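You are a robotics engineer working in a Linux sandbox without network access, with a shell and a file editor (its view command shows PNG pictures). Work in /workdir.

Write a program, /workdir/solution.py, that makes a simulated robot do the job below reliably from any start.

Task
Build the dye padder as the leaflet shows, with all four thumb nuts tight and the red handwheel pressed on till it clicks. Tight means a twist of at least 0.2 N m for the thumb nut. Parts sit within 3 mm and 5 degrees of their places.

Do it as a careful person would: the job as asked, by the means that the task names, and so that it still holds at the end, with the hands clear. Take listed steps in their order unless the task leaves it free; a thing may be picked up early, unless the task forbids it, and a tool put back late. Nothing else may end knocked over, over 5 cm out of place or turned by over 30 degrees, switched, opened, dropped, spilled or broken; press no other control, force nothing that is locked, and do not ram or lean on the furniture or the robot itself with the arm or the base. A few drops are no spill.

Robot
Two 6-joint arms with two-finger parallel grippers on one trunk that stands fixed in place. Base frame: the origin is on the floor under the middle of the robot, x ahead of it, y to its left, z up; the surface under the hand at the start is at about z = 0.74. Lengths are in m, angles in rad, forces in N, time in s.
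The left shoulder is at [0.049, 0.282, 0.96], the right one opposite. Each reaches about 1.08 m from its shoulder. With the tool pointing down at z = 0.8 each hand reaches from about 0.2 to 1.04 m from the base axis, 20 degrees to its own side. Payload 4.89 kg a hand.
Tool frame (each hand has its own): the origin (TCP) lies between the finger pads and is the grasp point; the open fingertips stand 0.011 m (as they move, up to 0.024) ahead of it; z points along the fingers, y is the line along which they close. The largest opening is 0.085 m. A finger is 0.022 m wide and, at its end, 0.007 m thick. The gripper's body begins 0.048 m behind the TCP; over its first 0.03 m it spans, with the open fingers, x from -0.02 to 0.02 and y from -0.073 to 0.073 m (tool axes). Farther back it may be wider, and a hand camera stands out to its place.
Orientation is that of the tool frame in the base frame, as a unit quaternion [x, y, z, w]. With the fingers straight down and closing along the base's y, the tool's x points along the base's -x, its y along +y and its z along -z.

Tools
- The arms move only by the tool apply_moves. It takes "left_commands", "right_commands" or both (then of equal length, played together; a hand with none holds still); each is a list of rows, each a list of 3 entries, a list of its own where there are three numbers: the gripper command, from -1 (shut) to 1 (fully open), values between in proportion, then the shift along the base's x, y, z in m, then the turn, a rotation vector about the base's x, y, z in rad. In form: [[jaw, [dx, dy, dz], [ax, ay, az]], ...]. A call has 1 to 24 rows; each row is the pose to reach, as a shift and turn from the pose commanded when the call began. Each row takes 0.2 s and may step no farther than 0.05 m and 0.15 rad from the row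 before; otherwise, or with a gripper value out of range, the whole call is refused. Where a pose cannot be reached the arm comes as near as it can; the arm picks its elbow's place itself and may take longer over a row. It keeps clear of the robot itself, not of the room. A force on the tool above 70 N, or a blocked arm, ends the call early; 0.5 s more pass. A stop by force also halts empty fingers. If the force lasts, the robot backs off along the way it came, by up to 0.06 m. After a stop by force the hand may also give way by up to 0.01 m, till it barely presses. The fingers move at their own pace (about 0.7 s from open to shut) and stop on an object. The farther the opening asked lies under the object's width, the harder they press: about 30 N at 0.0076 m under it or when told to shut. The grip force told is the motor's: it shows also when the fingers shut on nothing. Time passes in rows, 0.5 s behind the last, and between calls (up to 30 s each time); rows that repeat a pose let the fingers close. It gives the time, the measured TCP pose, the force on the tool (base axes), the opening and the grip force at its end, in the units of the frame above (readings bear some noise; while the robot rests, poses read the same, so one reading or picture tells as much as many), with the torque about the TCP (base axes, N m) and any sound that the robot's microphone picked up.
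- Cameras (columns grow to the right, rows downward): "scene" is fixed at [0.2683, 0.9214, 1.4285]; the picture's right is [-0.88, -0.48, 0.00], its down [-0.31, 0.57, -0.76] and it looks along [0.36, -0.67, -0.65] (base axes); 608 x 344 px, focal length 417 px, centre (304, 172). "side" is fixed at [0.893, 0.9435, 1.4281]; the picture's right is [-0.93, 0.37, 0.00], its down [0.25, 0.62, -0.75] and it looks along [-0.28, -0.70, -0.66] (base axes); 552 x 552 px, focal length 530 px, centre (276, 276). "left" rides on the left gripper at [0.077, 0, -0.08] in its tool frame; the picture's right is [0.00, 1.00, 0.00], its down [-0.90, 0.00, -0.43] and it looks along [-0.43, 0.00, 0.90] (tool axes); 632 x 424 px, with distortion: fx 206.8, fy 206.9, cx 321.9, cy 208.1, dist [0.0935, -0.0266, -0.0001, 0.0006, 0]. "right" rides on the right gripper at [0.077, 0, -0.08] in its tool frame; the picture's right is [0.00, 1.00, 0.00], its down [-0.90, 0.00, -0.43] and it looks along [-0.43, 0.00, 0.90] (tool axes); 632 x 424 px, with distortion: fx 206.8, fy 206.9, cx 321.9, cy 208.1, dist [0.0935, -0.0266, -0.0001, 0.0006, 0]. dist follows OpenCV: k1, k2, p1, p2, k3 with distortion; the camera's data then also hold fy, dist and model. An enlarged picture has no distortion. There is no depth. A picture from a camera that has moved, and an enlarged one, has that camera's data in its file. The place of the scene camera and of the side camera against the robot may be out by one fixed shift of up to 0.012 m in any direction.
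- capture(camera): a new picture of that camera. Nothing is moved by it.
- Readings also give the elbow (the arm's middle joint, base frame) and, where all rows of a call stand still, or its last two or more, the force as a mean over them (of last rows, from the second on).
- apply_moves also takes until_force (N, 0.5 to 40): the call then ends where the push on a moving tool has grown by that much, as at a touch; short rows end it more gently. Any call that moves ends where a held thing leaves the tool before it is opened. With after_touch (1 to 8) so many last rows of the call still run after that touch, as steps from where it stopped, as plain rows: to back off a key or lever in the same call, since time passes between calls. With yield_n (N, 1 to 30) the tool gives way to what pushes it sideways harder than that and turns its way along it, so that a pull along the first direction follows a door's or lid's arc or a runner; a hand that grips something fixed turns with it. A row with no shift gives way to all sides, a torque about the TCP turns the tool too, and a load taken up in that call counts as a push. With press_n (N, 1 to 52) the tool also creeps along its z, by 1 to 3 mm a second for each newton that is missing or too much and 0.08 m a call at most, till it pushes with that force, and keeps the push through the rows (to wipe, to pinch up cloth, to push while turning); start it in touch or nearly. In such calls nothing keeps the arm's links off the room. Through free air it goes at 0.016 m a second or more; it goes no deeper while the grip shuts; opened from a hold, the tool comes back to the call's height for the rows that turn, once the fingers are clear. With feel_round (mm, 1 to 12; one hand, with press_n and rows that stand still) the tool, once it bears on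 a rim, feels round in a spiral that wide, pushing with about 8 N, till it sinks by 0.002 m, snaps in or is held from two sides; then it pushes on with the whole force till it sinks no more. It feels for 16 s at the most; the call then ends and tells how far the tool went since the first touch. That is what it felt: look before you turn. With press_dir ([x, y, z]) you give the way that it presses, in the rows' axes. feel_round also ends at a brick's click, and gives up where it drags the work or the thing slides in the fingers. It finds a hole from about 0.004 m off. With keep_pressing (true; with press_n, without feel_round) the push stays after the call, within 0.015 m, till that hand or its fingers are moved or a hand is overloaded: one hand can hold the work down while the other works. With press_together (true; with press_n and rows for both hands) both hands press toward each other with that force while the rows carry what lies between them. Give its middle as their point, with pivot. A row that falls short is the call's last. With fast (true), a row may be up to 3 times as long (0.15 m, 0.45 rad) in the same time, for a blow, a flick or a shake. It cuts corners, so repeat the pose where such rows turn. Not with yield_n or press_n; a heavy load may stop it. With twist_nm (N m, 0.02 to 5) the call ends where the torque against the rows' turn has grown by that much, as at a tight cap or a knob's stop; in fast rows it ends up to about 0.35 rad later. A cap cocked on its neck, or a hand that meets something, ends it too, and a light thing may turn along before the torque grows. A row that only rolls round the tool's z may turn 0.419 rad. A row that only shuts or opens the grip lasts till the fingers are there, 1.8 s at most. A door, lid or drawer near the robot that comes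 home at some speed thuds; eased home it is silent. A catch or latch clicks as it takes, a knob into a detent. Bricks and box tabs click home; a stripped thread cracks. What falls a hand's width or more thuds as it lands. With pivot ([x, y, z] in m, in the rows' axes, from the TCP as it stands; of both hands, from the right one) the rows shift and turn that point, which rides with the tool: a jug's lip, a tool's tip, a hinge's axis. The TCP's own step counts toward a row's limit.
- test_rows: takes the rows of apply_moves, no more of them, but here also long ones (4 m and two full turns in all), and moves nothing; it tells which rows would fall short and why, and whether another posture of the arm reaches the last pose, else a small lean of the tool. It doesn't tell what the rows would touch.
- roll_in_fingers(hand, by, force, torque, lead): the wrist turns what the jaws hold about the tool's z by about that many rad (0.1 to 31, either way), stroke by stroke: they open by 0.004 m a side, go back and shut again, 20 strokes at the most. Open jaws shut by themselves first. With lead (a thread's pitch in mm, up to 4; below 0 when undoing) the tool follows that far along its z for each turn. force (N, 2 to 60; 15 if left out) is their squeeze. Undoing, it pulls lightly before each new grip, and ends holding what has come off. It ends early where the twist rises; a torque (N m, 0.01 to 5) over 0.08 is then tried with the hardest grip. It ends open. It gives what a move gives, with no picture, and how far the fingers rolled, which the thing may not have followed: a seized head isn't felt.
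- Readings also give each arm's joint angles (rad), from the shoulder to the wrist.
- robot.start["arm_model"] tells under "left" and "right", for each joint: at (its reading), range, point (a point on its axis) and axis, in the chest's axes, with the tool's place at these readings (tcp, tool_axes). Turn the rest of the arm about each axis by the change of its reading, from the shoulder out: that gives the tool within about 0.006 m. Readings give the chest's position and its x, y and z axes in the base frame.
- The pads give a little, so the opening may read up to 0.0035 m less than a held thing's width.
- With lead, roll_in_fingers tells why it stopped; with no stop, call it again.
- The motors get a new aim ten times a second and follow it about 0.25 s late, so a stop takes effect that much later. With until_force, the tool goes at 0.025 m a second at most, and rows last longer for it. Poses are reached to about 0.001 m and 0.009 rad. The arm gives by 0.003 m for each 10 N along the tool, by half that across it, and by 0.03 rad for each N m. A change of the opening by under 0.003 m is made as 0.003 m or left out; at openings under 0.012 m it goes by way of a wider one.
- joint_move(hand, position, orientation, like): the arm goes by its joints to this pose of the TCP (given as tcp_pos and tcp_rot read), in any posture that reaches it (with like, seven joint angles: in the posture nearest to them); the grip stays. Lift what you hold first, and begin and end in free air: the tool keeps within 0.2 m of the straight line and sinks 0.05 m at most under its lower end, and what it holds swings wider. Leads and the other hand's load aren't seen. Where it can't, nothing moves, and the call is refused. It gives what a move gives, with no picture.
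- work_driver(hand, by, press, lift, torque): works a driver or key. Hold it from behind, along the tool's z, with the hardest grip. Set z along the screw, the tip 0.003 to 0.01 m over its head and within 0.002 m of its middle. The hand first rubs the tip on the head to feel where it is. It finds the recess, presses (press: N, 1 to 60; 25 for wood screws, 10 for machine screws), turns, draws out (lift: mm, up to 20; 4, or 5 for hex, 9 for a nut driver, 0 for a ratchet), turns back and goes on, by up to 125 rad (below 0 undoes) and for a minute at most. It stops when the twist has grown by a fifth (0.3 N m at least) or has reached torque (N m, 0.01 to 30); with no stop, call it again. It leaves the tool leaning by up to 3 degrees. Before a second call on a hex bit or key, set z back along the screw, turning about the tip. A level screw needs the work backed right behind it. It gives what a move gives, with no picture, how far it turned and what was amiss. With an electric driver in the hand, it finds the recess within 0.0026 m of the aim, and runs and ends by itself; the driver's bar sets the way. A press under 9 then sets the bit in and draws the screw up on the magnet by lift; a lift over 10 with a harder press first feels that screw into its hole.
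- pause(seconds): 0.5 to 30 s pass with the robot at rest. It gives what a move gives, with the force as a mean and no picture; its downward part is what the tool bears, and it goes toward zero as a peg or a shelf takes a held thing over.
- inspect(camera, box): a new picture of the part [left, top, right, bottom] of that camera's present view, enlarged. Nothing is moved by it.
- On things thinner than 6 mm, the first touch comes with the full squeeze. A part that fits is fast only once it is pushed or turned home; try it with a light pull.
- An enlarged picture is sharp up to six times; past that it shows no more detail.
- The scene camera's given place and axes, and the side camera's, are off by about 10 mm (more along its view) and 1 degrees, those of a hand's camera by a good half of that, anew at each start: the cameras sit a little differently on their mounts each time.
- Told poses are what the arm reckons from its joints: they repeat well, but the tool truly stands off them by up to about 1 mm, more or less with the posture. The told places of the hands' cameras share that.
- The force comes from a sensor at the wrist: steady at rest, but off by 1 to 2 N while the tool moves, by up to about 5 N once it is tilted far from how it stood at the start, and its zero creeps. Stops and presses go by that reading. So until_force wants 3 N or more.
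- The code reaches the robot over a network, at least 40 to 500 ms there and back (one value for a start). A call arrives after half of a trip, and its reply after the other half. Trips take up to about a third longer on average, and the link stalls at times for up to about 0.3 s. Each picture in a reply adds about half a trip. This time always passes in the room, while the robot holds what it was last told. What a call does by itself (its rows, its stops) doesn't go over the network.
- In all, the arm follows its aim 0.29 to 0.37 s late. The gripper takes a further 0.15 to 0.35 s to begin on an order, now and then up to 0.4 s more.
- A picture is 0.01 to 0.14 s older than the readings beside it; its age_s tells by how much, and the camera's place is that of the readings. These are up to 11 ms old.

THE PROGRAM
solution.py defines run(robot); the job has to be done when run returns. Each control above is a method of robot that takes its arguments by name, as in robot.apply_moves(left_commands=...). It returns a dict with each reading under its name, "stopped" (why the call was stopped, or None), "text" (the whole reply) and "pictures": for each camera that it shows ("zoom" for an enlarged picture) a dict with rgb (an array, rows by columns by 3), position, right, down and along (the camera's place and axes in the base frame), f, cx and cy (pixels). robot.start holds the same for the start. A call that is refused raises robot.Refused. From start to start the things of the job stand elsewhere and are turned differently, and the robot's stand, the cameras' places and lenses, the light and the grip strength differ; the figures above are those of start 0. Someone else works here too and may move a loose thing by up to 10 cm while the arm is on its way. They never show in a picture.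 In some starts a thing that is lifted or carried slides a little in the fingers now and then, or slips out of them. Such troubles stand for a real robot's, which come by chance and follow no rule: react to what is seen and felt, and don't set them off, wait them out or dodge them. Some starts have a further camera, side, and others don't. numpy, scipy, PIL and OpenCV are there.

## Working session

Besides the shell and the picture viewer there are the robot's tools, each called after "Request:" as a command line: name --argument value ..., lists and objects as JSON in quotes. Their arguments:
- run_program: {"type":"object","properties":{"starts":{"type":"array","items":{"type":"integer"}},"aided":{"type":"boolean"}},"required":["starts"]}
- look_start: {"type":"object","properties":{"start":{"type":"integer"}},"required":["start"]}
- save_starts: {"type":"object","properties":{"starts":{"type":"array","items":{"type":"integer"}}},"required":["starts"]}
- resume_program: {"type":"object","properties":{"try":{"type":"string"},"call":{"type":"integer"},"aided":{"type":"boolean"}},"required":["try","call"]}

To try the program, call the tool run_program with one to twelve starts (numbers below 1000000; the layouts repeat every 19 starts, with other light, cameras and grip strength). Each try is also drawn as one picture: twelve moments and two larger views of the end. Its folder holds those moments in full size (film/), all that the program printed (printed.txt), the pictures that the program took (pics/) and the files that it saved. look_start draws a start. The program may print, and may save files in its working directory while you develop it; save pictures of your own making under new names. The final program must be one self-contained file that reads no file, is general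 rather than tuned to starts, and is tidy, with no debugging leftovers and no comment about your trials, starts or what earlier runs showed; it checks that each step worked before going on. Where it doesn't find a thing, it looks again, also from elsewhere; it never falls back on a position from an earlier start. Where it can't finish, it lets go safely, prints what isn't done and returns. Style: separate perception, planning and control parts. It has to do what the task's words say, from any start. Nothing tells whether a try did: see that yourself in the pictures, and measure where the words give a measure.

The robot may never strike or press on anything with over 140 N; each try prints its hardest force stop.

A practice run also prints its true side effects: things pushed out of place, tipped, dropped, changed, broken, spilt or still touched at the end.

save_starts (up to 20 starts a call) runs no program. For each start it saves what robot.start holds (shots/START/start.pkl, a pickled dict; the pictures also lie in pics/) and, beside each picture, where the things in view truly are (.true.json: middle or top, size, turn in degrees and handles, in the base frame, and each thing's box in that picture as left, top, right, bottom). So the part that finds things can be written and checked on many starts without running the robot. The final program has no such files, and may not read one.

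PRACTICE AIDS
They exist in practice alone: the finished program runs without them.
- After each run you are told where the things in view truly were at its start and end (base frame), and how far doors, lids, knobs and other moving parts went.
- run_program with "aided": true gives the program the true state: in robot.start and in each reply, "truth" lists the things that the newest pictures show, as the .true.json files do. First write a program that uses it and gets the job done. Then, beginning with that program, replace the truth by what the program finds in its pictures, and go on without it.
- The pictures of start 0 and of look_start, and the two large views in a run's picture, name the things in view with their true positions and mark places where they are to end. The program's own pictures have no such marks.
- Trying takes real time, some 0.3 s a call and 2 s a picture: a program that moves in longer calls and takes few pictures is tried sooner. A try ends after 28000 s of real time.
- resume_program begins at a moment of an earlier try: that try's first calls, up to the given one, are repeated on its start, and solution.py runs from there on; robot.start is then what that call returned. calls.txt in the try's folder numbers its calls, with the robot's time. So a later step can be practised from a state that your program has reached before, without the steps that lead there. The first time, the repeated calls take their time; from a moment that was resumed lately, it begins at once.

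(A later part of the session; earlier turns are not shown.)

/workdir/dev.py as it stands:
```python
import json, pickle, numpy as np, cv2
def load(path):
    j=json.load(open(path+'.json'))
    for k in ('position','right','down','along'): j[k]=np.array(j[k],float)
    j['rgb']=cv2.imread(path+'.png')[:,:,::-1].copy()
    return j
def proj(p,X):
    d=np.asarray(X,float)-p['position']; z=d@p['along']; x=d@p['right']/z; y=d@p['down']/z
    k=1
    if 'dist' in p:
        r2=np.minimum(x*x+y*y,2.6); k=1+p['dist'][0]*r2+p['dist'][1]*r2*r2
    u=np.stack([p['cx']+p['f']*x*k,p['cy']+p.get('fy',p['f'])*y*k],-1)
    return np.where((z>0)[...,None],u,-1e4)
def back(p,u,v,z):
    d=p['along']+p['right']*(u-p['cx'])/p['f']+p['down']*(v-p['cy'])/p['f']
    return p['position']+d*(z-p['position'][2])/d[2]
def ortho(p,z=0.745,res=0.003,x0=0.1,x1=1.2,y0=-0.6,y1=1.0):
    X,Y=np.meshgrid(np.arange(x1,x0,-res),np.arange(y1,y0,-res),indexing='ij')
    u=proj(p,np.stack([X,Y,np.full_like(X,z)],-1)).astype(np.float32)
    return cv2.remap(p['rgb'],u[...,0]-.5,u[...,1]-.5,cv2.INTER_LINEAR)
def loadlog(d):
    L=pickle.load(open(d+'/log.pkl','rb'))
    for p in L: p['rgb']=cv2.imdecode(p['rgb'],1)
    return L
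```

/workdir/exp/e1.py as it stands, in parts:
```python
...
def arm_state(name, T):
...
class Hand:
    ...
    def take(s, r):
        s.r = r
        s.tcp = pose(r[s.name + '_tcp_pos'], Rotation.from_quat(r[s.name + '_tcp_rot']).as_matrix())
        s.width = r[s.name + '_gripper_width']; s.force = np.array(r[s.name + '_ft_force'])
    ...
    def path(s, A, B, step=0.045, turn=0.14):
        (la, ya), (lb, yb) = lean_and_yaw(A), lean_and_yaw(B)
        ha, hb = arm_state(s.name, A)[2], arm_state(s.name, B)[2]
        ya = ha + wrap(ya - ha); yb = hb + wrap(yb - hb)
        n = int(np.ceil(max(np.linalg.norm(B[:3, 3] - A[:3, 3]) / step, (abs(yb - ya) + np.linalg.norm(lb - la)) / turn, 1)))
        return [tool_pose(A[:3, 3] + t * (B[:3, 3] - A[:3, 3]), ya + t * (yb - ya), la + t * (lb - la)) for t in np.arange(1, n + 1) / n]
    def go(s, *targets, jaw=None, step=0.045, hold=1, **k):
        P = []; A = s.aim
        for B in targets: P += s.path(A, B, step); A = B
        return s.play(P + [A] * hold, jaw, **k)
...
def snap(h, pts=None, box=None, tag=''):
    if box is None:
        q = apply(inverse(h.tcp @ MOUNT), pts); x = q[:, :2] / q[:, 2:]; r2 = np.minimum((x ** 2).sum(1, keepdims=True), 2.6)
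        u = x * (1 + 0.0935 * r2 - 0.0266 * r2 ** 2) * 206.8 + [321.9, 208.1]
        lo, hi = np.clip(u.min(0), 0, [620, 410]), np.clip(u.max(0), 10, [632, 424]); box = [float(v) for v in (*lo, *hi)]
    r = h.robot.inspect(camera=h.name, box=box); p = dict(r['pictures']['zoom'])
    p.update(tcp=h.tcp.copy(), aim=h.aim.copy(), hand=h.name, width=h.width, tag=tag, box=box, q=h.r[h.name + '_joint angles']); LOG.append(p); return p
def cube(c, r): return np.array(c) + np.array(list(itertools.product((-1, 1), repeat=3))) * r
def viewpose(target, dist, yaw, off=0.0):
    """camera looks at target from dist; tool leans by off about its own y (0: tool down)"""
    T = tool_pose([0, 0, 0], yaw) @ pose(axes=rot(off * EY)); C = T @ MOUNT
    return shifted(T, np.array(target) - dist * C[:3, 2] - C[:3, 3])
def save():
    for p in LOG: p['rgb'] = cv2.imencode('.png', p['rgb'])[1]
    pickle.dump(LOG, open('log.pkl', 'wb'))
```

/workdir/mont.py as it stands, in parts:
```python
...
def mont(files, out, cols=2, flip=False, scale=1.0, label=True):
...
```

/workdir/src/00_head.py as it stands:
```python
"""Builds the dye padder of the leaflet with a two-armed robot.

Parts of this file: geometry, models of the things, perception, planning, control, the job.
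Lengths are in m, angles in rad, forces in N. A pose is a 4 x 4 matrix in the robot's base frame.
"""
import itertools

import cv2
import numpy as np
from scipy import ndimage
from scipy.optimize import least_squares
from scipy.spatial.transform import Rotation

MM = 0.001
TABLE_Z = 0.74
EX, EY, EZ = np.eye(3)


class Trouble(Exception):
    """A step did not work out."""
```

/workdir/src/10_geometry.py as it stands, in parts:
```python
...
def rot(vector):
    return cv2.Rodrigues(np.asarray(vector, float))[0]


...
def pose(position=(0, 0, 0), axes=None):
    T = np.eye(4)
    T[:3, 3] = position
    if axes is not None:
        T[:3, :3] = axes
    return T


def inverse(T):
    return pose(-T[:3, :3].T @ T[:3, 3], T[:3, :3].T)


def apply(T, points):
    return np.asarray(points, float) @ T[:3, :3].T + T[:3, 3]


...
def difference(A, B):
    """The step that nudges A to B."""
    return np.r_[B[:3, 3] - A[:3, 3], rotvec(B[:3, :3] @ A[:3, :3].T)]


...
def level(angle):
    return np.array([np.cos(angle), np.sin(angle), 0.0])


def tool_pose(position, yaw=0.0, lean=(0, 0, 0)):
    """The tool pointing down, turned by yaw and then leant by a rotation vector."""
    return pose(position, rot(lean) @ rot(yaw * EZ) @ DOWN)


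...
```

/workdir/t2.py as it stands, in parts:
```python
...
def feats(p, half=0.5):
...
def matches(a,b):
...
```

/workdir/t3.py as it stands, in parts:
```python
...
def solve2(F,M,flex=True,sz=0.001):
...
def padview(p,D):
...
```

View /workdir/v/a.png

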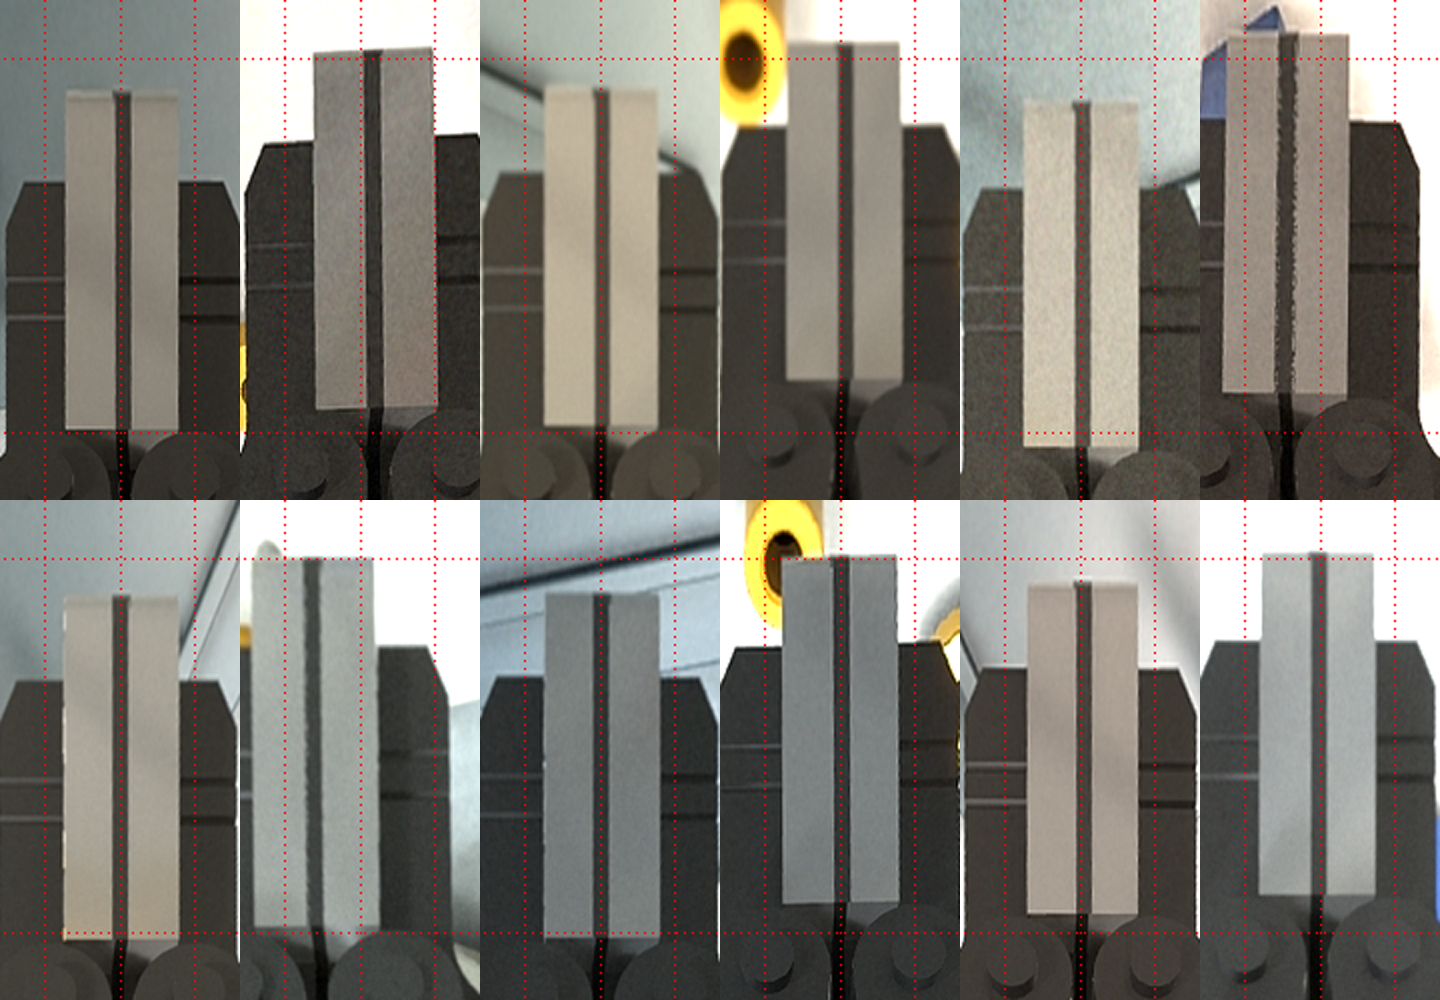

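```bash
cd /workdir; cat > exp/e2run.py <<'EOF'
def both(L, Rr, A, B):
    PL, PR = L.path(L.aim, A), Rr.path(Rr.aim, B)
    n = max(len(PL), len(PR)) + 1
    PL += [A] * (n - len(PL)); PR += [B] * (n - len(PR))
    for i in range(0, n, 24):
        k = {h.name + '_commands': [[float(h.jaw), d[:3].tolist(), d[3:].tolist()] for d in (difference(h.aim, Q) for Q in P[i:i + 24])] for h, P in ((L, PL), (Rr, PR))}
        r = L.robot.apply_moves(**k)
        for h, P in ((L, PL), (Rr, PR)): h.take(r); h.aim = P[i:i + 24][-1]
        if r['stopped']: print(r['stopped'])
def run(robot):
    print(time.strftime('%H:%M:%S'))
    L, Rr = Hand(robot, 'left'), Hand(robot, 'right')
    tr = robot.start['truth']; get = lambda n: [np.array(t['centre']) for t in tr if t['name'] == n]
    views = [((0.0, 0.06), 0, .32, 0.43), ((0.0, -0.06), 0.0, .32, 0.43), ((0.03, 0.0), 0, .25, 0.0), ((0.0, 0.05), 1.2, .3, 0.0), ((0.0,-0.03), 1.5, .27, 0.7), ((0.0, 0.0), 0.0, .30, 0.85), ((0.0, 0.04), -1.4, .27, 0.5), ((0.0, -0.05), -1.4, .3, 0.0)]
    for (dx, dy), yaw, d, off in views:
        both(L, Rr, viewpose([0.46 + dx, 0.38 + dy, 0.74], d, yaw, off), viewpose([0.46 + dx, -0.22 - dy, 0.74], d, -yaw, off))
        for h in (L, Rr): snap(h, box=[166, 50, 476, 258], tag='cal')
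    snap(L, box=[0, 0, 632, 424], tag='z1'); snap(L, box=[270, 120, 375, 190], tag='z6')
    for j in (-1, 1):
        L.jaw = Rr.jaw = j; both(L, Rr, L.aim, Rr.aim); both(L, Rr, L.aim, Rr.aim)
        for h in (L, Rr): snap(h, box=[200, 200, 444, 364], tag='fingers')
    # the left hand looks at the right gripper
    G = np.array([0.42, 0.0, 0.84])
    both(L, Rr, tool_pose([0.42, 0.36, 0.95]), tool_pose(G))
    Lp = pose(axes=np.array([[0, 0, 1], [-1, 0, 0], [0, -1, 0]]).T) @ pose(axes=rot(0.25 * EY))
    r = robot.joint_move(hand='left', position=[0.42, 0.22, 0.87], orientation=Rotation.from_matrix(Lp[:3, :3]).as_quat().tolist()); L.take(r); L.aim = L.tcp.copy()
    for yaw, jaws in ((0, (1,)), (np.pi / 2, (1, 0, -0.5, -1)), (-np.pi / 2, (-1,))):
        for j in jaws:
            Rr.go(tool_pose(G, yaw), jaw=j, hold=3); p = snap(L, cube(G + [0, 0, 0.09], [0.13, 0.01, 0.13]), tag='gripper'); p['other'] = Rr.tcp.copy(); p['otherw'] = Rr.width
            robot.inspect(camera='scene', box=[0, 0, 608, 344]) if j == 1 else 0
    Rr.go(tool_pose([0.45, -0.3, 1.0]), jaw=1)
    robot.joint_move(hand='left', position=[0.45, 0.4, 1.0], orientation=[0, 1, 0, 0]); L.take(robot.pause(seconds=0.5)); L.aim = L.tcp.copy()
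    def close(h, c, r, tag, d=0.2, vs=((0, 0.43), (0.0, 0.95), (1.3, 0.0))):
        for yaw, off in vs:
            T = viewpose(c, d, yaw, off)
            if arm_state(h.name, T)[0] > 0.8: continue
            h.go(T); snap(h, cube(c, r), tag=tag)
    close(L, get('dye trough')[0], [0.075, 0.075, 0.005], 'trough', 0.24)
    close(L, get('black roller')[0], [0.03, 0.11, 0.005], 'roller', 0.24, ((0, 0.43), (0, 0.95)))
    close(L, get('padder base')[0] - [0, 0, 0.03], [0.1, 0.1, 0.02], 'base', 0.3, ((0, 0.43), (0, 0.95), (1.3, 0.95), (-1.3, 0.95)))
    L.go(tool_pose([0.45, 0.5, 1.05]))
    c = np.mean(get('spring buffer') + get('double bearing block'), 0)
    for t, rr in [(x, 0.045) for x in get('bottom bearing block')[:1] + get('double bearing block')[:1] + get('cap bearing block')[1:]] + [(get('thumb nut')[0], 0.02)]:
        close(Rr, t, [rr, rr, 0.01], 'part', 0.19, ((0, 0.43), (0.9, 1.0), (-0.9, 1.0)))
    p = robot.start['pictures']['side']; m = (p['rgb'][..., 0] > 1.9 * p['rgb'][..., 1].astype(float)) & (p['rgb'][..., 0] > 1.9 * p['rgb'][..., 2].astype(float)) & (p['rgb'][..., 0] > 60)
    v, u = np.nonzero(m); d = p['along'] + np.outer((u - p['cx']) / p['f'], p['right']) + np.outer((v - p['cy']) / p['f'], p['down'])
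    X = p['position'] + d * ((0.765 - p['position'][2]) / d[:, 2])[:, None]; X = X[(X[:, 1] < 0) & (X[:, 1] > -0.4) & (X[:, 0] > 0.35) & (X[:, 0] < 0.9)]
    if len(X): close(Rr, np.median(X, 0), [0.04, 0.04, 0.01], 'wheel', 0.19, ((0, 0.43), (0.9, 1.2), (-0.9, 1.2), (0, 1.35)))
    save(); print(time.strftime('%H:%M:%S'))
EOF
cat src/00_head.py src/10_geometry.py exp/e1.py exp/e2run.py > solution.py
```

```text
(no output)
```

Request:
run_program --starts '[0,2,7]' --aided true

```text
start 0: the program ran to its end; ended at 126 s after 81 calls; force stops 0; side effects: padder yoke1 is still touched; picture: runs/007_start0/film.png
truly, at the start (base frame, m): padder base middle [0.585, 0.237, 0.81], turned 58.0 degrees; dye trough middle [0.829, 0.609, 0.759], turned 177.0 degrees; dip bar middle [0.746, 0.461, 0.754], turned 90.0 degrees; bottom bearing block middle [0.791, 0.095, 0.75], turned -91.0 degrees; bottom bearing block middle [0.666, -0.198, 0.766], turned -144.0 degrees; double bearing block middle [0.755, -0.04, 0.768], turned -113.0 degrees; double bearing block middle [0.768, -0.089, 0.768], turned -90.0 degrees; cap bearing block middle [0.768, -0.139, 0.757], turned -90.0 degrees; cap bearing block middle [0.768, -0.189, 0.757], turned -90.0 degrees; black roller middle [0.638, 0.54, 0.77], turned -180.0 degrees; orange roller middle [0.571, 0.55, 0.77], turned -180.0 degrees; spring buffer middle [0.723, 0.061, 0.758], turned 73.0 degrees; spring buffer middle [0.558, 0.06, 0.758], turned 127.0 degrees; spring buffer middle [0.627, 0.049, 0.758], turned -85.0 degrees; spring buffer middle [0.78, 0.009, 0.758], turned -158.0 degrees; thumb nut middle [0.552, -0.036, 0.755], turned 74.0 degrees
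truly, at the end (base frame, m): padder base middle [0.585, 0.237, 0.81], turned 58.0 degrees; dye trough middle [0.829, 0.609, 0.759], turned 177.0 degrees; dip bar middle [0.746, 0.461, 0.754], turned 90.0 degrees; bottom bearing block middle [0.791, 0.095, 0.75], turned 47.0 degrees; bottom bearing block middle [0.666, -0.198, 0.766], turned -144.0 degrees; double bearing block middle [0.755, -0.04, 0.768], turned -113.0 degrees; double bearing block middle [0.768, -0.089, 0.768], turned -90.0 degrees; cap bearing block middle [0.768, -0.139, 0.757], turned -90.0 degrees; cap bearing block middle [0.769, -0.188, 0.757], turned -90.0 degrees; black roller middle [0.638, 0.54, 0.77], turned -180.0 degrees; orange roller middle [0.571, 0.55, 0.77], turned -180.0 degrees; spring buffer middle [0.723, 0.061, 0.758], turned 73.0 degrees; spring buffer middle [0.558, 0.06, 0.758], turned 127.0 degrees; spring buffer middle [0.627, 0.049, 0.758], turned -85.0 degrees; spring buffer middle [0.78, 0.009, 0.758], turned -158.0 degrees; thumb nut middle [0.552, -0.036, 0.755], turned 74.0 degrees
01:33:43
01:36:08

start 2: the program ran to its end; ended at 114 s after 76 calls; force stops 0; side effects: bandana is still touched; picture: runs/007_start2/film.png
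truly, at the start (base frame, m): padder base middle [0.586, 0.287, 0.81], turned 127.0 degrees; dye trough middle [0.778, 0.677, 0.76], turned -179.0 degrees; dip bar middle [0.746, 0.511, 0.754], turned 90.0 degrees; bottom bearing block middle [0.768, 0.105, 0.766], turned -90.0 degrees; bottom bearing block middle [0.768, 0.055, 0.766], turned -90.0 degrees; double bearing block middle [0.768, 0.005, 0.768], turned -90.0 degrees; double bearing block middle [0.768, -0.045, 0.768], turned -90.0 degrees; cap bearing block middle [0.768, -0.095, 0.757], turned -90.0 degrees; cap bearing block middle [0.689, -0.184, 0.75], turned -86.0 degrees; black roller middle [0.639, 0.589, 0.77], turned -180.0 degrees; orange roller middle [0.572, 0.6, 0.77], turned -180.0 degrees; spring buffer middle [0.65, -0.067, 0.758], turned -144.0 degrees; spring buffer middle [0.602, 0.078, 0.758], turned -117.0 degrees; spring buffer middle [0.534, -0.001, 0.749], turned 91.0 degrees; spring buffer middle [0.704, -0.051, 0.758], turned -173.0 degrees; thumb nut middle [0.668, 0.085, 0.755], turned -90.0 degrees
truly, at the end (base frame, m): padder base middle [0.586, 0.287, 0.81], turned 127.0 degrees; dye trough middle [0.778, 0.677, 0.76], turned -179.0 degrees; dip bar middle [0.746, 0.511, 0.754], turned 90.0 degrees; bottom bearing block middle [0.768, 0.105, 0.766], turned -90.0 degrees; bottom bearing block middle [0.768, 0.055, 0.766], turned -90.0 degrees; double bearing block middle [0.768, 0.005, 0.768], turned -90.0 degrees; double bearing block middle [0.768, -0.045, 0.768], turned -90.0 degrees; cap bearing block middle [0.768, -0.095, 0.757], turned -90.0 degrees; cap bearing block middle [0.689, -0.184, 0.75], turned -86.0 degrees; black roller middle [0.639, 0.589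, 0.77], turned -180.0 degrees; orange roller middle [0.572, 0.6, 0.77], turned -180.0 degrees; spring buffer middle [0.65, -0.067, 0.758], turned -144.0 degrees; spring buffer middle [0.602, 0.078, 0.758], turned -117.0 degrees; spring buffer middle [0.534, -0.001, 0.749], turned 91.0 degrees; spring buffer middle [0.704, -0.051, 0.758], turned -173.0 degrees; thumb nut middle [0.668, 0.085, 0.755], turned -90.0 degrees
01:33:42
01:35:57

start 7: the program ran to its end; ended at 134 s after 93 calls; force stops 0; side effects: bandana is still touched; picture: runs/007_start7/film.png
truly, at the start (base frame, m): padder base middle [0.595, 0.257, 0.81], turned -33.0 degrees; dye trough middle [0.77, 0.663, 0.76], turned -165.0 degrees; dip bar middle [0.696, 0.461, 0.754], turned 90.0 degrees; bottom bearing block middle [0.718, 0.055, 0.766], turned -90.0 degrees; bottom bearing block middle [0.718, 0.005, 0.766], turned -90.0 degrees; double bearing block middle [0.718, -0.045, 0.768], turned -90.0 degrees; double bearing block middle [0.63, -0.078, 0.768], turned -176.0 degrees; cap bearing block middle [0.718, -0.145, 0.757], turned -90.0 degrees; cap bearing block middle [0.718, -0.195, 0.757], turned -90.0 degrees; black roller middle [0.589, 0.539, 0.77], turned 180.0 degrees; orange roller middle [0.522, 0.55, 0.77], turned -180.0 degrees; spring buffer middle [0.528, 0.092, 0.749], turned 6.0 degrees; spring buffer middle [0.477, 0.01, 0.749], turned -85.0 degrees; spring buffer middle [0.523, -0.096, 0.758], turned 79.0 degrees; spring buffer middle [0.474, -0.112, 0.749], turned -84.0 degrees; thumb nut middle [0.598, 0.065, 0.755], turned 127.0 degrees
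truly, at the end (base frame, m): padder base middle [0.595, 0.257, 0.81], turned -33.0 degrees; dye trough middle [0.77, 0.663, 0.76], turned -165.0 degrees; dip bar middle [0.696, 0.461, 0.754], turned 90.0 degrees; bottom bearing block middle [0.718, 0.055, 0.766], turned -90.0 degrees; bottom bearing block middle [0.718, 0.005, 0.766], turned -90.0 degrees; double bearing block middle [0.718, -0.045, 0.768], turned -90.0 degrees; double bearing block middle [0.63, -0.078, 0.768], turned -176.0 degrees; cap bearing block middle [0.718, -0.145, 0.757], turned -90.0 degrees; cap bearing block middle [0.718, -0.195, 0.757], turned -90.0 degrees; black roller middle [0.589, 0.539, 0.77], turned 180.0 degrees; orange roller middle [0.522, 0.55, 0.77], turned -180.0 degrees; spring buffer middle [0.528, 0.092, 0.749], turned 6.0 degrees; spring buffer middle [0.477, 0.01, 0.749], turned -85.0 degrees; spring buffer middle [0.523, -0.096, 0.758], turned 79.0 degrees; spring buffer middle [0.474, -0.112, 0.749], turned -84.0 degrees; thumb nut middle [0.598, 0.065, 0.755], turned 127.0 degrees
01:33:38
01:36:25
```

```bash
cd /workdir; cat > t4.py <<'EOF'
from t3 import *
cal={}; ims=[]
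for s in (0,2,7):
    L=loadlog(f'runs/007_start{s}')
    for h in ('left','right'):
        F=[feats(p) for p in L if p['tag']=='cal' and p['hand']==h]; n=len(F)
        M={(i,j):matches(F[i],F[j]) for i in range(n) for j in range(i+1,n)}
        for flex,sz in ((False,0.001),(True,0.01),(True,0.001)):
            x,k,N,med=solve2(F,M,flex,sz)
            print(s,h,x[:3]*1000,np.degrees(x[3:6]),k,N,'%.3f z%.2f'%(med,x[6]*1000), (abs(x[7:].reshape(-1,6)).max(0)*1000) if flex else '')
        cal[s,h]=x[:6]
        ims.append(padview([p for p in L if p['tag']=='fingers' and p['hand']==h][0],pose(x[:3],rot(x[3:6]))))
    a=[p for p in L if p['tag']=='z1'][0]; b=[p for p in L if p['tag']=='z6'][0]
    k=a['f']/b['f']; A=np.array([[k,0,a['cx']-.5-k*(b['cx']-.5)],[0,k,a['cy']-.5-k*(b['cy']-.5)]])
    g=lambda p: cv2.cvtColor(p['rgb'],cv2.COLOR_RGB2GRAY).astype(np.float32)
    w=cv2.warpAffine(g(a),A,(632,421),flags=cv2.INTER_CUBIC|cv2.WARP_INVERSE_MAP)
    hp=lambda x: cv2.GaussianBlur(x,(0,0),5)-cv2.GaussianBlur(x,(0,0),20)
    r,W=cv2.findTransformECC(hp(w),hp(g(b)),np.eye(2,3,dtype=np.float32),cv2.MOTION_TRANSLATION); print('shift in z1 px',W[:,2]*k,r,a['f'],b['f'])
pickle.dump(cal,open('cal007.pkl','wb'))
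mont(ims,'v/a.png',6,scale=2)
L=loadlog('runs/007_start0')
mont([p['rgb'][:,:,::-1] for p in L if p['tag']=='gripper'],'v/b.png',3)
EOF
python3 t4.py
```

```text
0 left [3.14 5.25 5.22] [ 0.37 -0.38 -0.05] 4129 4205 0.232 z0.59 
0 left [3.04 5.44 4.63] [ 0.39 -0.36 -0.04] 4146 4205 0.070 z0.76 [0.12 0.21 0.14 0.36 0.19 0.24]
0 left [3.04 5.44 4.64] [ 0.39 -0.36 -0.04] 4146 4205 0.070 z0.72 [0.13 0.21 0.14 0.35 0.19 0.24]
0 right [-5.88 -1.26  6.18] [-0.21 -0.3   0.48] 4060 4132 0.205 z-0.41 
0 right [-6.2  -1.24  6.01] [-0.22 -0.25  0.47] 4066 4132 0.121 z-0.17 [0.1  0.14 0.09 0.32 0.31 0.32]
0 right [-6.2  -1.24  6.  ] [-0.22 -0.25  0.47] 4066 4132 0.121 z-0.16 [0.1  0.14 0.09 0.32 0.31 0.32]
shift in z1 px [-0.02 -0.01] 0.9243203293811502 206.0 1253.5
2 left [-1.27 -2.69 -5.65] [-0.01 -0.31  0.14] 3557 3896 0.227 z1.19 
2 left [-1.73 -2.36 -5.97] [ 0.05 -0.23  0.23] 3733 3896 0.078 z1.16 [0.13 0.19 0.22 0.32 0.16 0.1 ]
2 left [-1.73 -2.37 -5.96] [ 0.05 -0.23  0.23] 3733 3896 0.078 z1.10 [0.13 0.19 0.22 0.31 0.16 0.1 ]
2 right [-5.24 -4.13 -4.78] [ 0.27 -0.07  0.07] 4015 4121 0.219 z-0.64 
2 right [-5.36 -4.   -5.25] [ 0.28 -0.05 -0.01] 4031 4121 0.094 z-0.41 [0.19 0.16 0.14 0.31 0.39 0.26]
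2 right [-5.36 -4.   -5.25] [ 0.28 -0.05 -0.01] 4031 4121 0.094 z-0.39 [0.2  0.15 0.14 0.32 0.39 0.26]
shift in z1 px [-0.01  0.04] 0.9044701137446857 206.0 1253.5
7 left [5.96 3.8  2.09] [-0.25  0.05 -0.59] 3610 3958 0.225 z0.67 
7 left [5.94 3.99 1.88] [-0.22  0.04 -0.5 ] 3726 3958 0.090 z1.03 [0.08 0.15 0.28 0.53 0.56 0.48]
7 left [5.94 3.99 1.89] [-0.22  0.04 -0.5 ] 3726 3958 0.090 z0.98 [0.08 0.15 0.28 0.53 0.54 0.47]
7 right [ 0.51 -0.6  -1.08] [ 0.16 -0.59 -0.1 ] 3673 4015 0.207 z-1.03 
7 right [ 0.65 -0.36 -0.77] [ 0.21 -0.61 -0.11] 3713 4015 0.088 z-0.42 [0.13 0.16 0.28 0.52 0.49 0.49]
7 right [ 0.65 -0.35 -0.77] [ 0.21 -0.61 -0.11] 3713 4015 0.088 z-0.40 [0.12 0.17 0.28 0.52 0.5  0.49]
shift in z1 px [ 0.14 -0.23] 0.9828241071997132 206.0 1253.5
```

View /workdir/v/a.png

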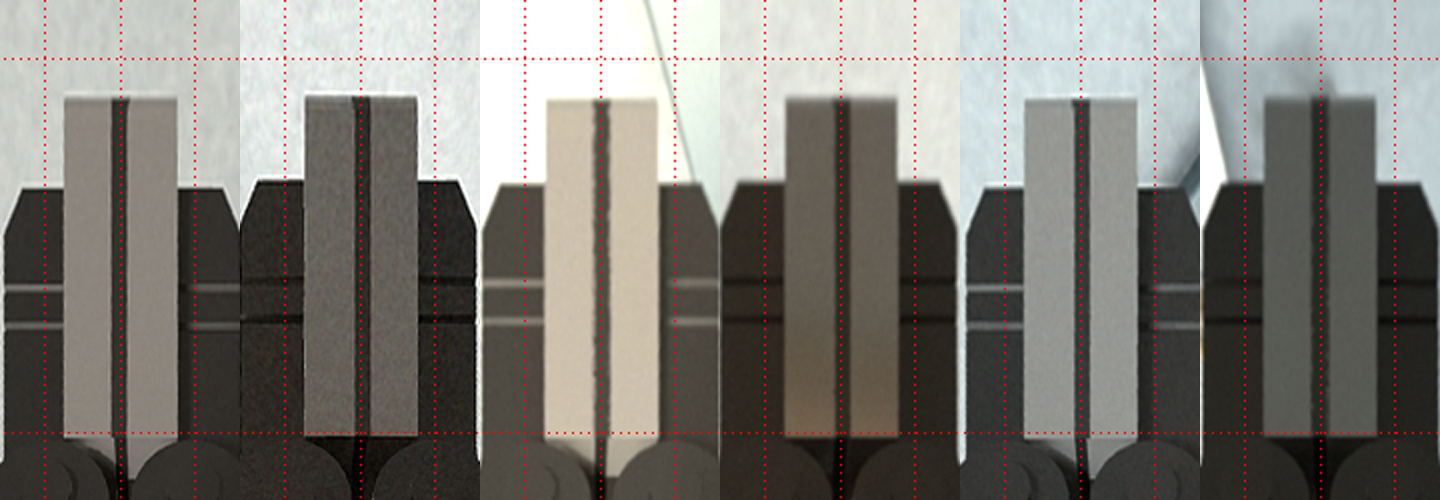

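View /workdir/v/b.png

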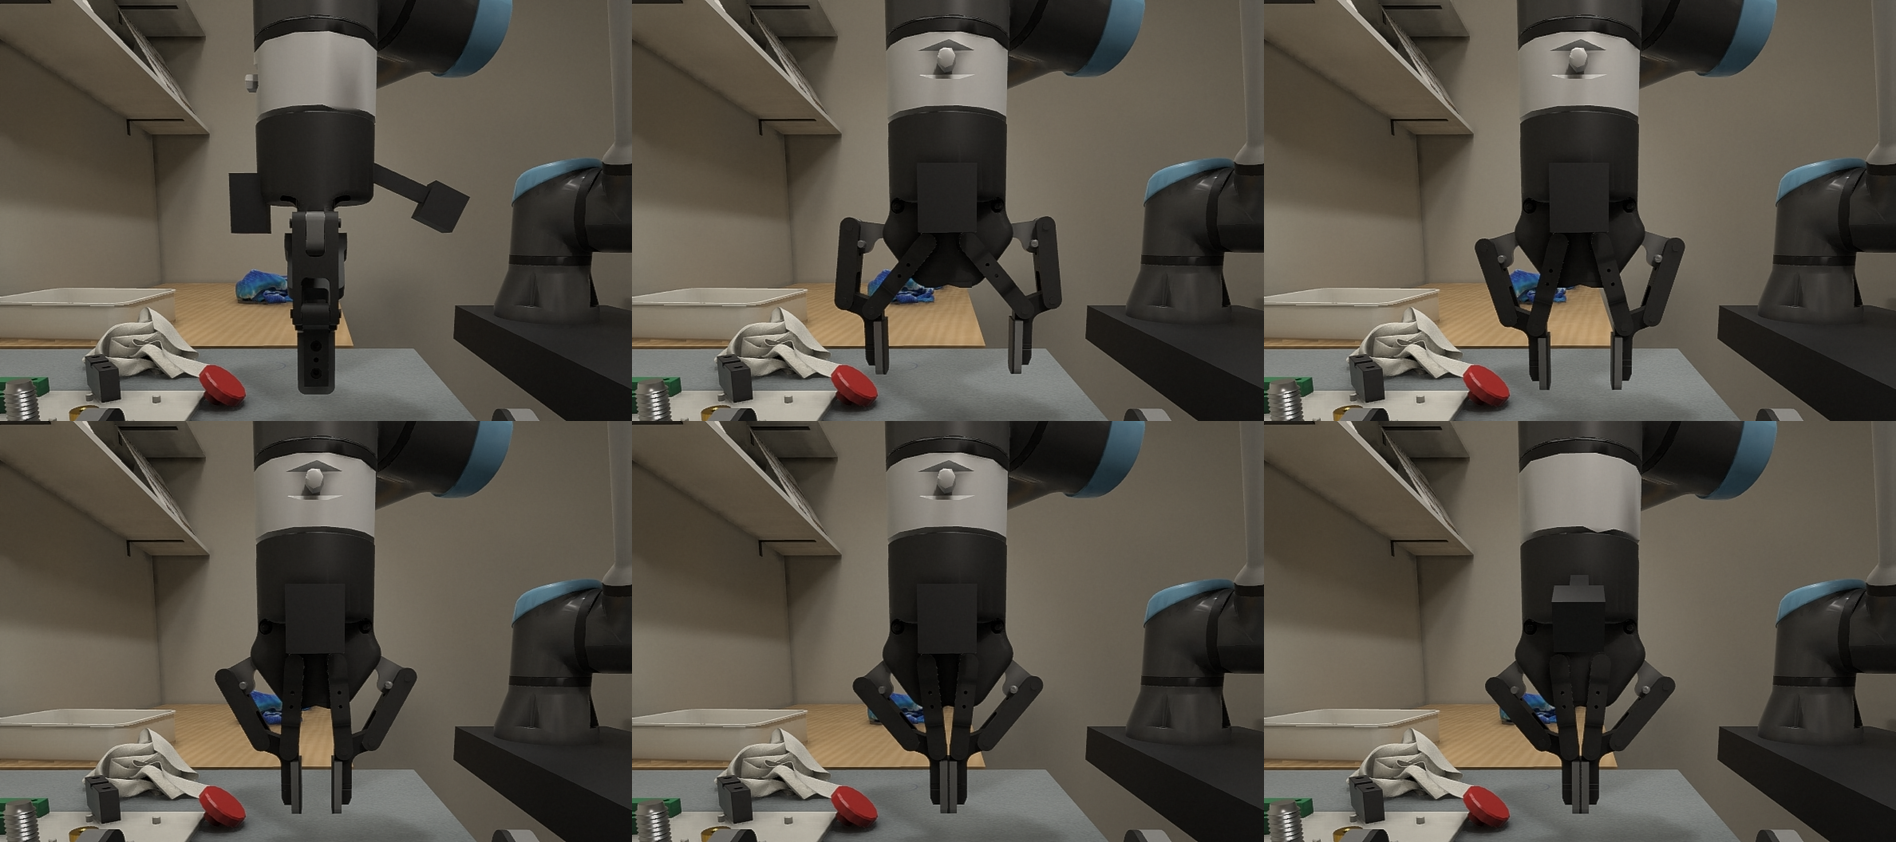

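```bash
cd /workdir; cat >> dev.py <<'EOF'
def campose(p,cal):
    U,_,Vt=np.linalg.svd(np.stack([p['right'],p['down'],p['along']],1)); C=np.eye(4); C[:3,:3]=U@Vt; C[:3,3]=p['position']
    D=np.eye(4); D[:3,3]=cal[:3]; D[:3,:3]=cv2.Rodrigues(np.array(cal[3:6]))[0]
    return C@D
def rect(p,C,O,a,b,ra,rb,res,gain=1.0,grid=0.01,gamma=1.0):
    """plane O+s*a+t*b; s to the right over ra, t downward over rb"""
    K=np.array([[p['f'],0,p['cx']-.5],[0,p['f'],p['cy']-.5],[0,0,1]]); a=np.array(a,float); b=np.array(b,float)
    A=np.stack([a*res,b*res,np.array(O)+a*ra[0]+b*rb[0]-C[:3,3]],1)
    W,H=int((ra[1]-ra[0])/res),int((rb[1]-rb[0])/res)
    o=cv2.warpPerspective(p['rgb'],K@C[:3,:3].T@A,(W,H),flags=cv2.INTER_CUBIC|cv2.WARP_INVERSE_MAP)[:,:,::-1]
    o=np.clip(255*(o/255.*gain)**gamma,0,255).astype(np.uint8).copy()
    for s in np.arange(np.ceil(ra[0]/grid),ra[1]/grid)*grid:
        u=int(round((s-ra[0])/res))
        if u<W: o[::3,u]=(0,0,255) if abs(s)<1e-9 else (255,255,0); cv2.putText(o,'%d'%round(s*1000),(u+1,9),0,.3,(0,255,255))
    for t in np.arange(np.ceil(rb[0]/grid),rb[1]/grid)*grid:
        v=int(round((t-rb[0])/res))
        if v<H: o[v,::3]=(0,0,255) if abs(t)<1e-9 else (255,255,0); cv2.putText(o,'%d'%round(t*1000),(1,v-1),0,.3,(0,255,255))
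    return o
EOF
cat > t5.py <<'EOF'
from t3 import *
cal=pickle.load(open('cal007.pkl','rb'))
L=[p for p in loadlog('runs/007_start2') if p['tag']=='gripper']
ims=[]
for k,p in enumerate(L):
    C=campose(p,cal[2,'left']); T=p['other']; print(p['otherw'],apply(inverse(T),C[:3,3]))
    if k==0: ims.append(rect(p,C,T[:3,3],T[:3,0],T[:3,2],(-.07,.11),(-.2,.035),.0003,gamma=.6))
    elif k in(1,2,3,5): ims.append(rect(p,C,T[:3,3]+T[:3,0]*(-.011 if k<5 else .011),T[:3,1],T[:3,2],(-.08,.08),(-.2,.035),.0003,gamma=.6))
mont(ims[:3],'v/a.png',3)
ims=[]
for k,p in enumerate(L):
    C=campose(p,cal[2,'left']); T=p['other']
    if k==0: ims.append(rect(p,C,T[:3,3]+T[:3,1]*.05,T[:3,0],T[:3,2],(-.03,.03),(-.08,.03),.00016,gamma=.6,grid=.005))
    elif k in(1,3,4): ims.append(rect(p,C,T[:3,3]+T[:3,0]*(-.011),T[:3,1],T[:3,2],(0-.005,.07),(-.08,.03),.00016,gamma=.6,grid=.005))
mont(ims,'v/b.png',4)
EOF
python3 t5.py
```

```text
0.0853 [-0.    0.32 -0.09]
0.0853 [-0.32 -0.   -0.09]
0.0428 [-0.32 -0.   -0.09]
0.0208 [-0.32 -0.   -0.09]
0.0 [-0.32 -0.   -0.09]
0.0 [ 0.32  0.   -0.09]
```

View /workdir/v/a.png

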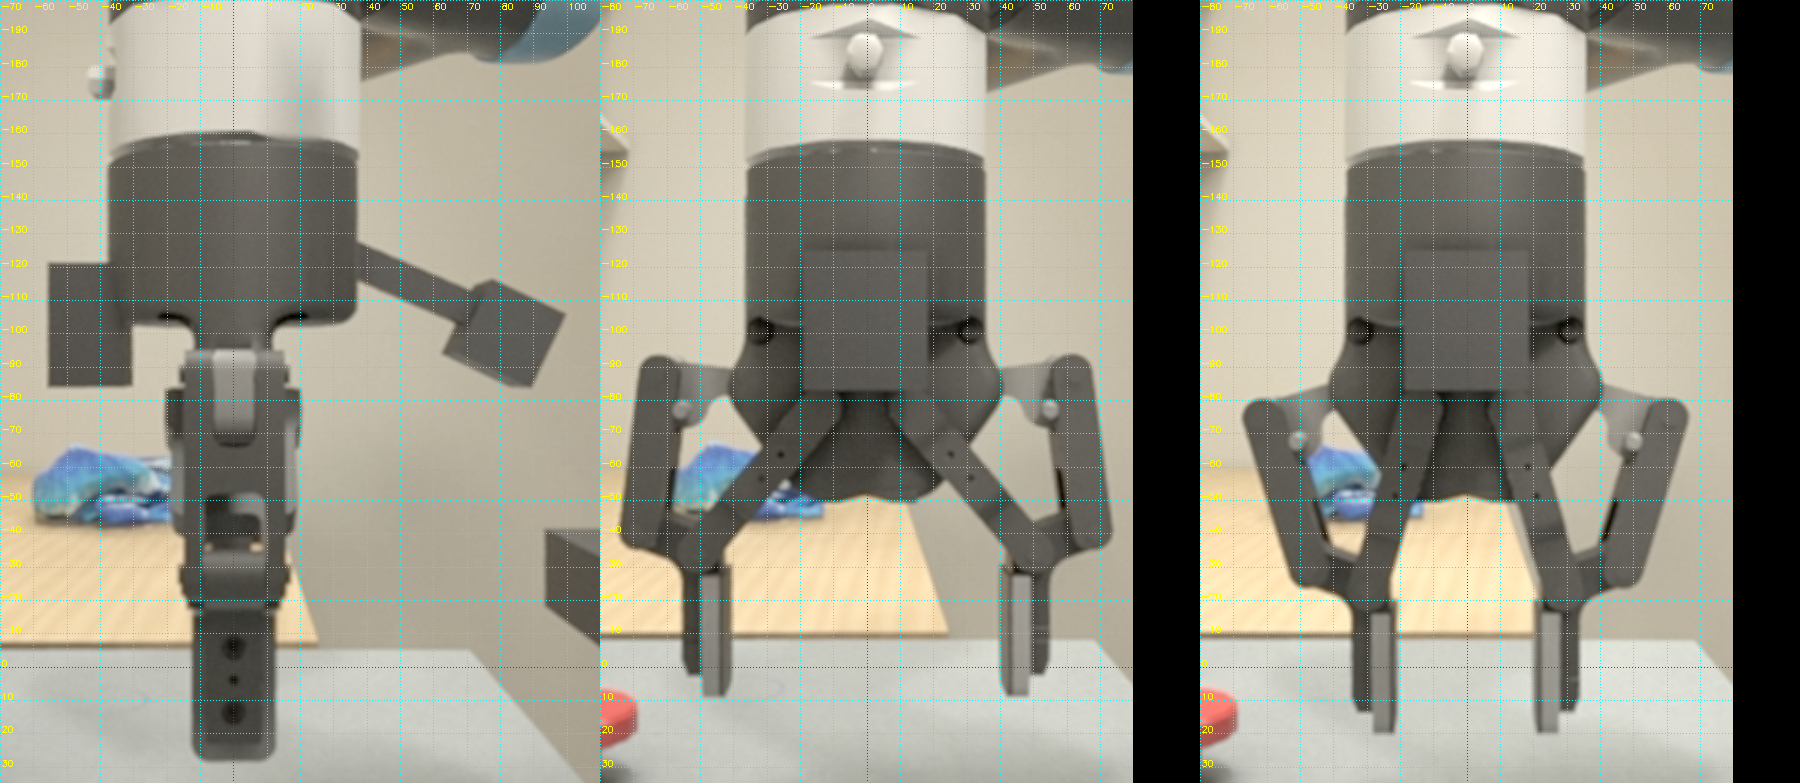

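View /workdir/v/b.png

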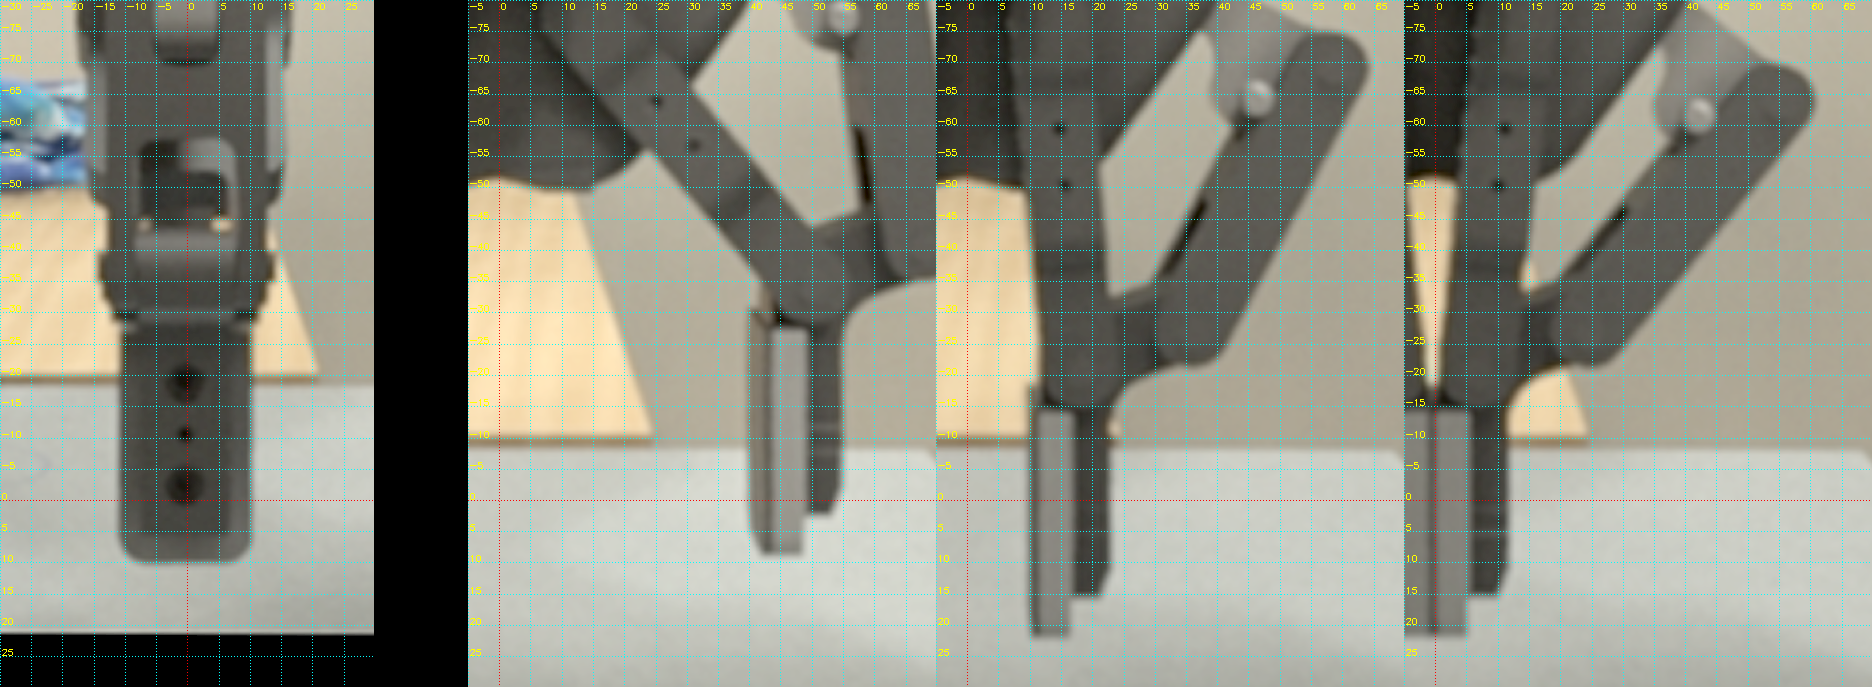

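```bash
cd /workdir; cat > t6.py <<'EOF'
from t3 import *
cal=pickle.load(open('cal007.pkl','rb'))
s=2
L=loadlog(f'runs/007_start{s}')
def get(tag): return [(p,campose(p,cal[s,p['hand']])) for p in L if p['tag']==tag]
mont([p['rgb'][:,:,::-1] for p in loadlog(f'runs/007_start0') if p['tag'] in('part','wheel')],'v/c.png',4,scale=.75)
ims=[]
ex,ey=level(np.radians(127)),level(np.radians(217))
p,C=get('base')[0]
ims.append(rect(p,C,[0.586,0.287,0.7505],ex,-ey,(-.11,.11),(-.085,.085),.00025,gamma=.8))
ex,ey=level(np.radians(181)),level(np.radians(271))
p,C=get('trough')[0]
ims.append(rect(p,C,[0.778,0.677,0.7725],ex,-ey,(-.08,.08),(-.065,.065),.0002,gamma=1.3))
mont(ims,'v/a.png',2)
p,C=get('roller')[0]
ims=[rect(p,C,[0.639,0.589,0.770],EY,EX,(-.115,.115),(-.095,.025),.00015)]
mont(ims,'v/b.png',1)
EOF
python3 t6.py
```

```text
(no output)
```

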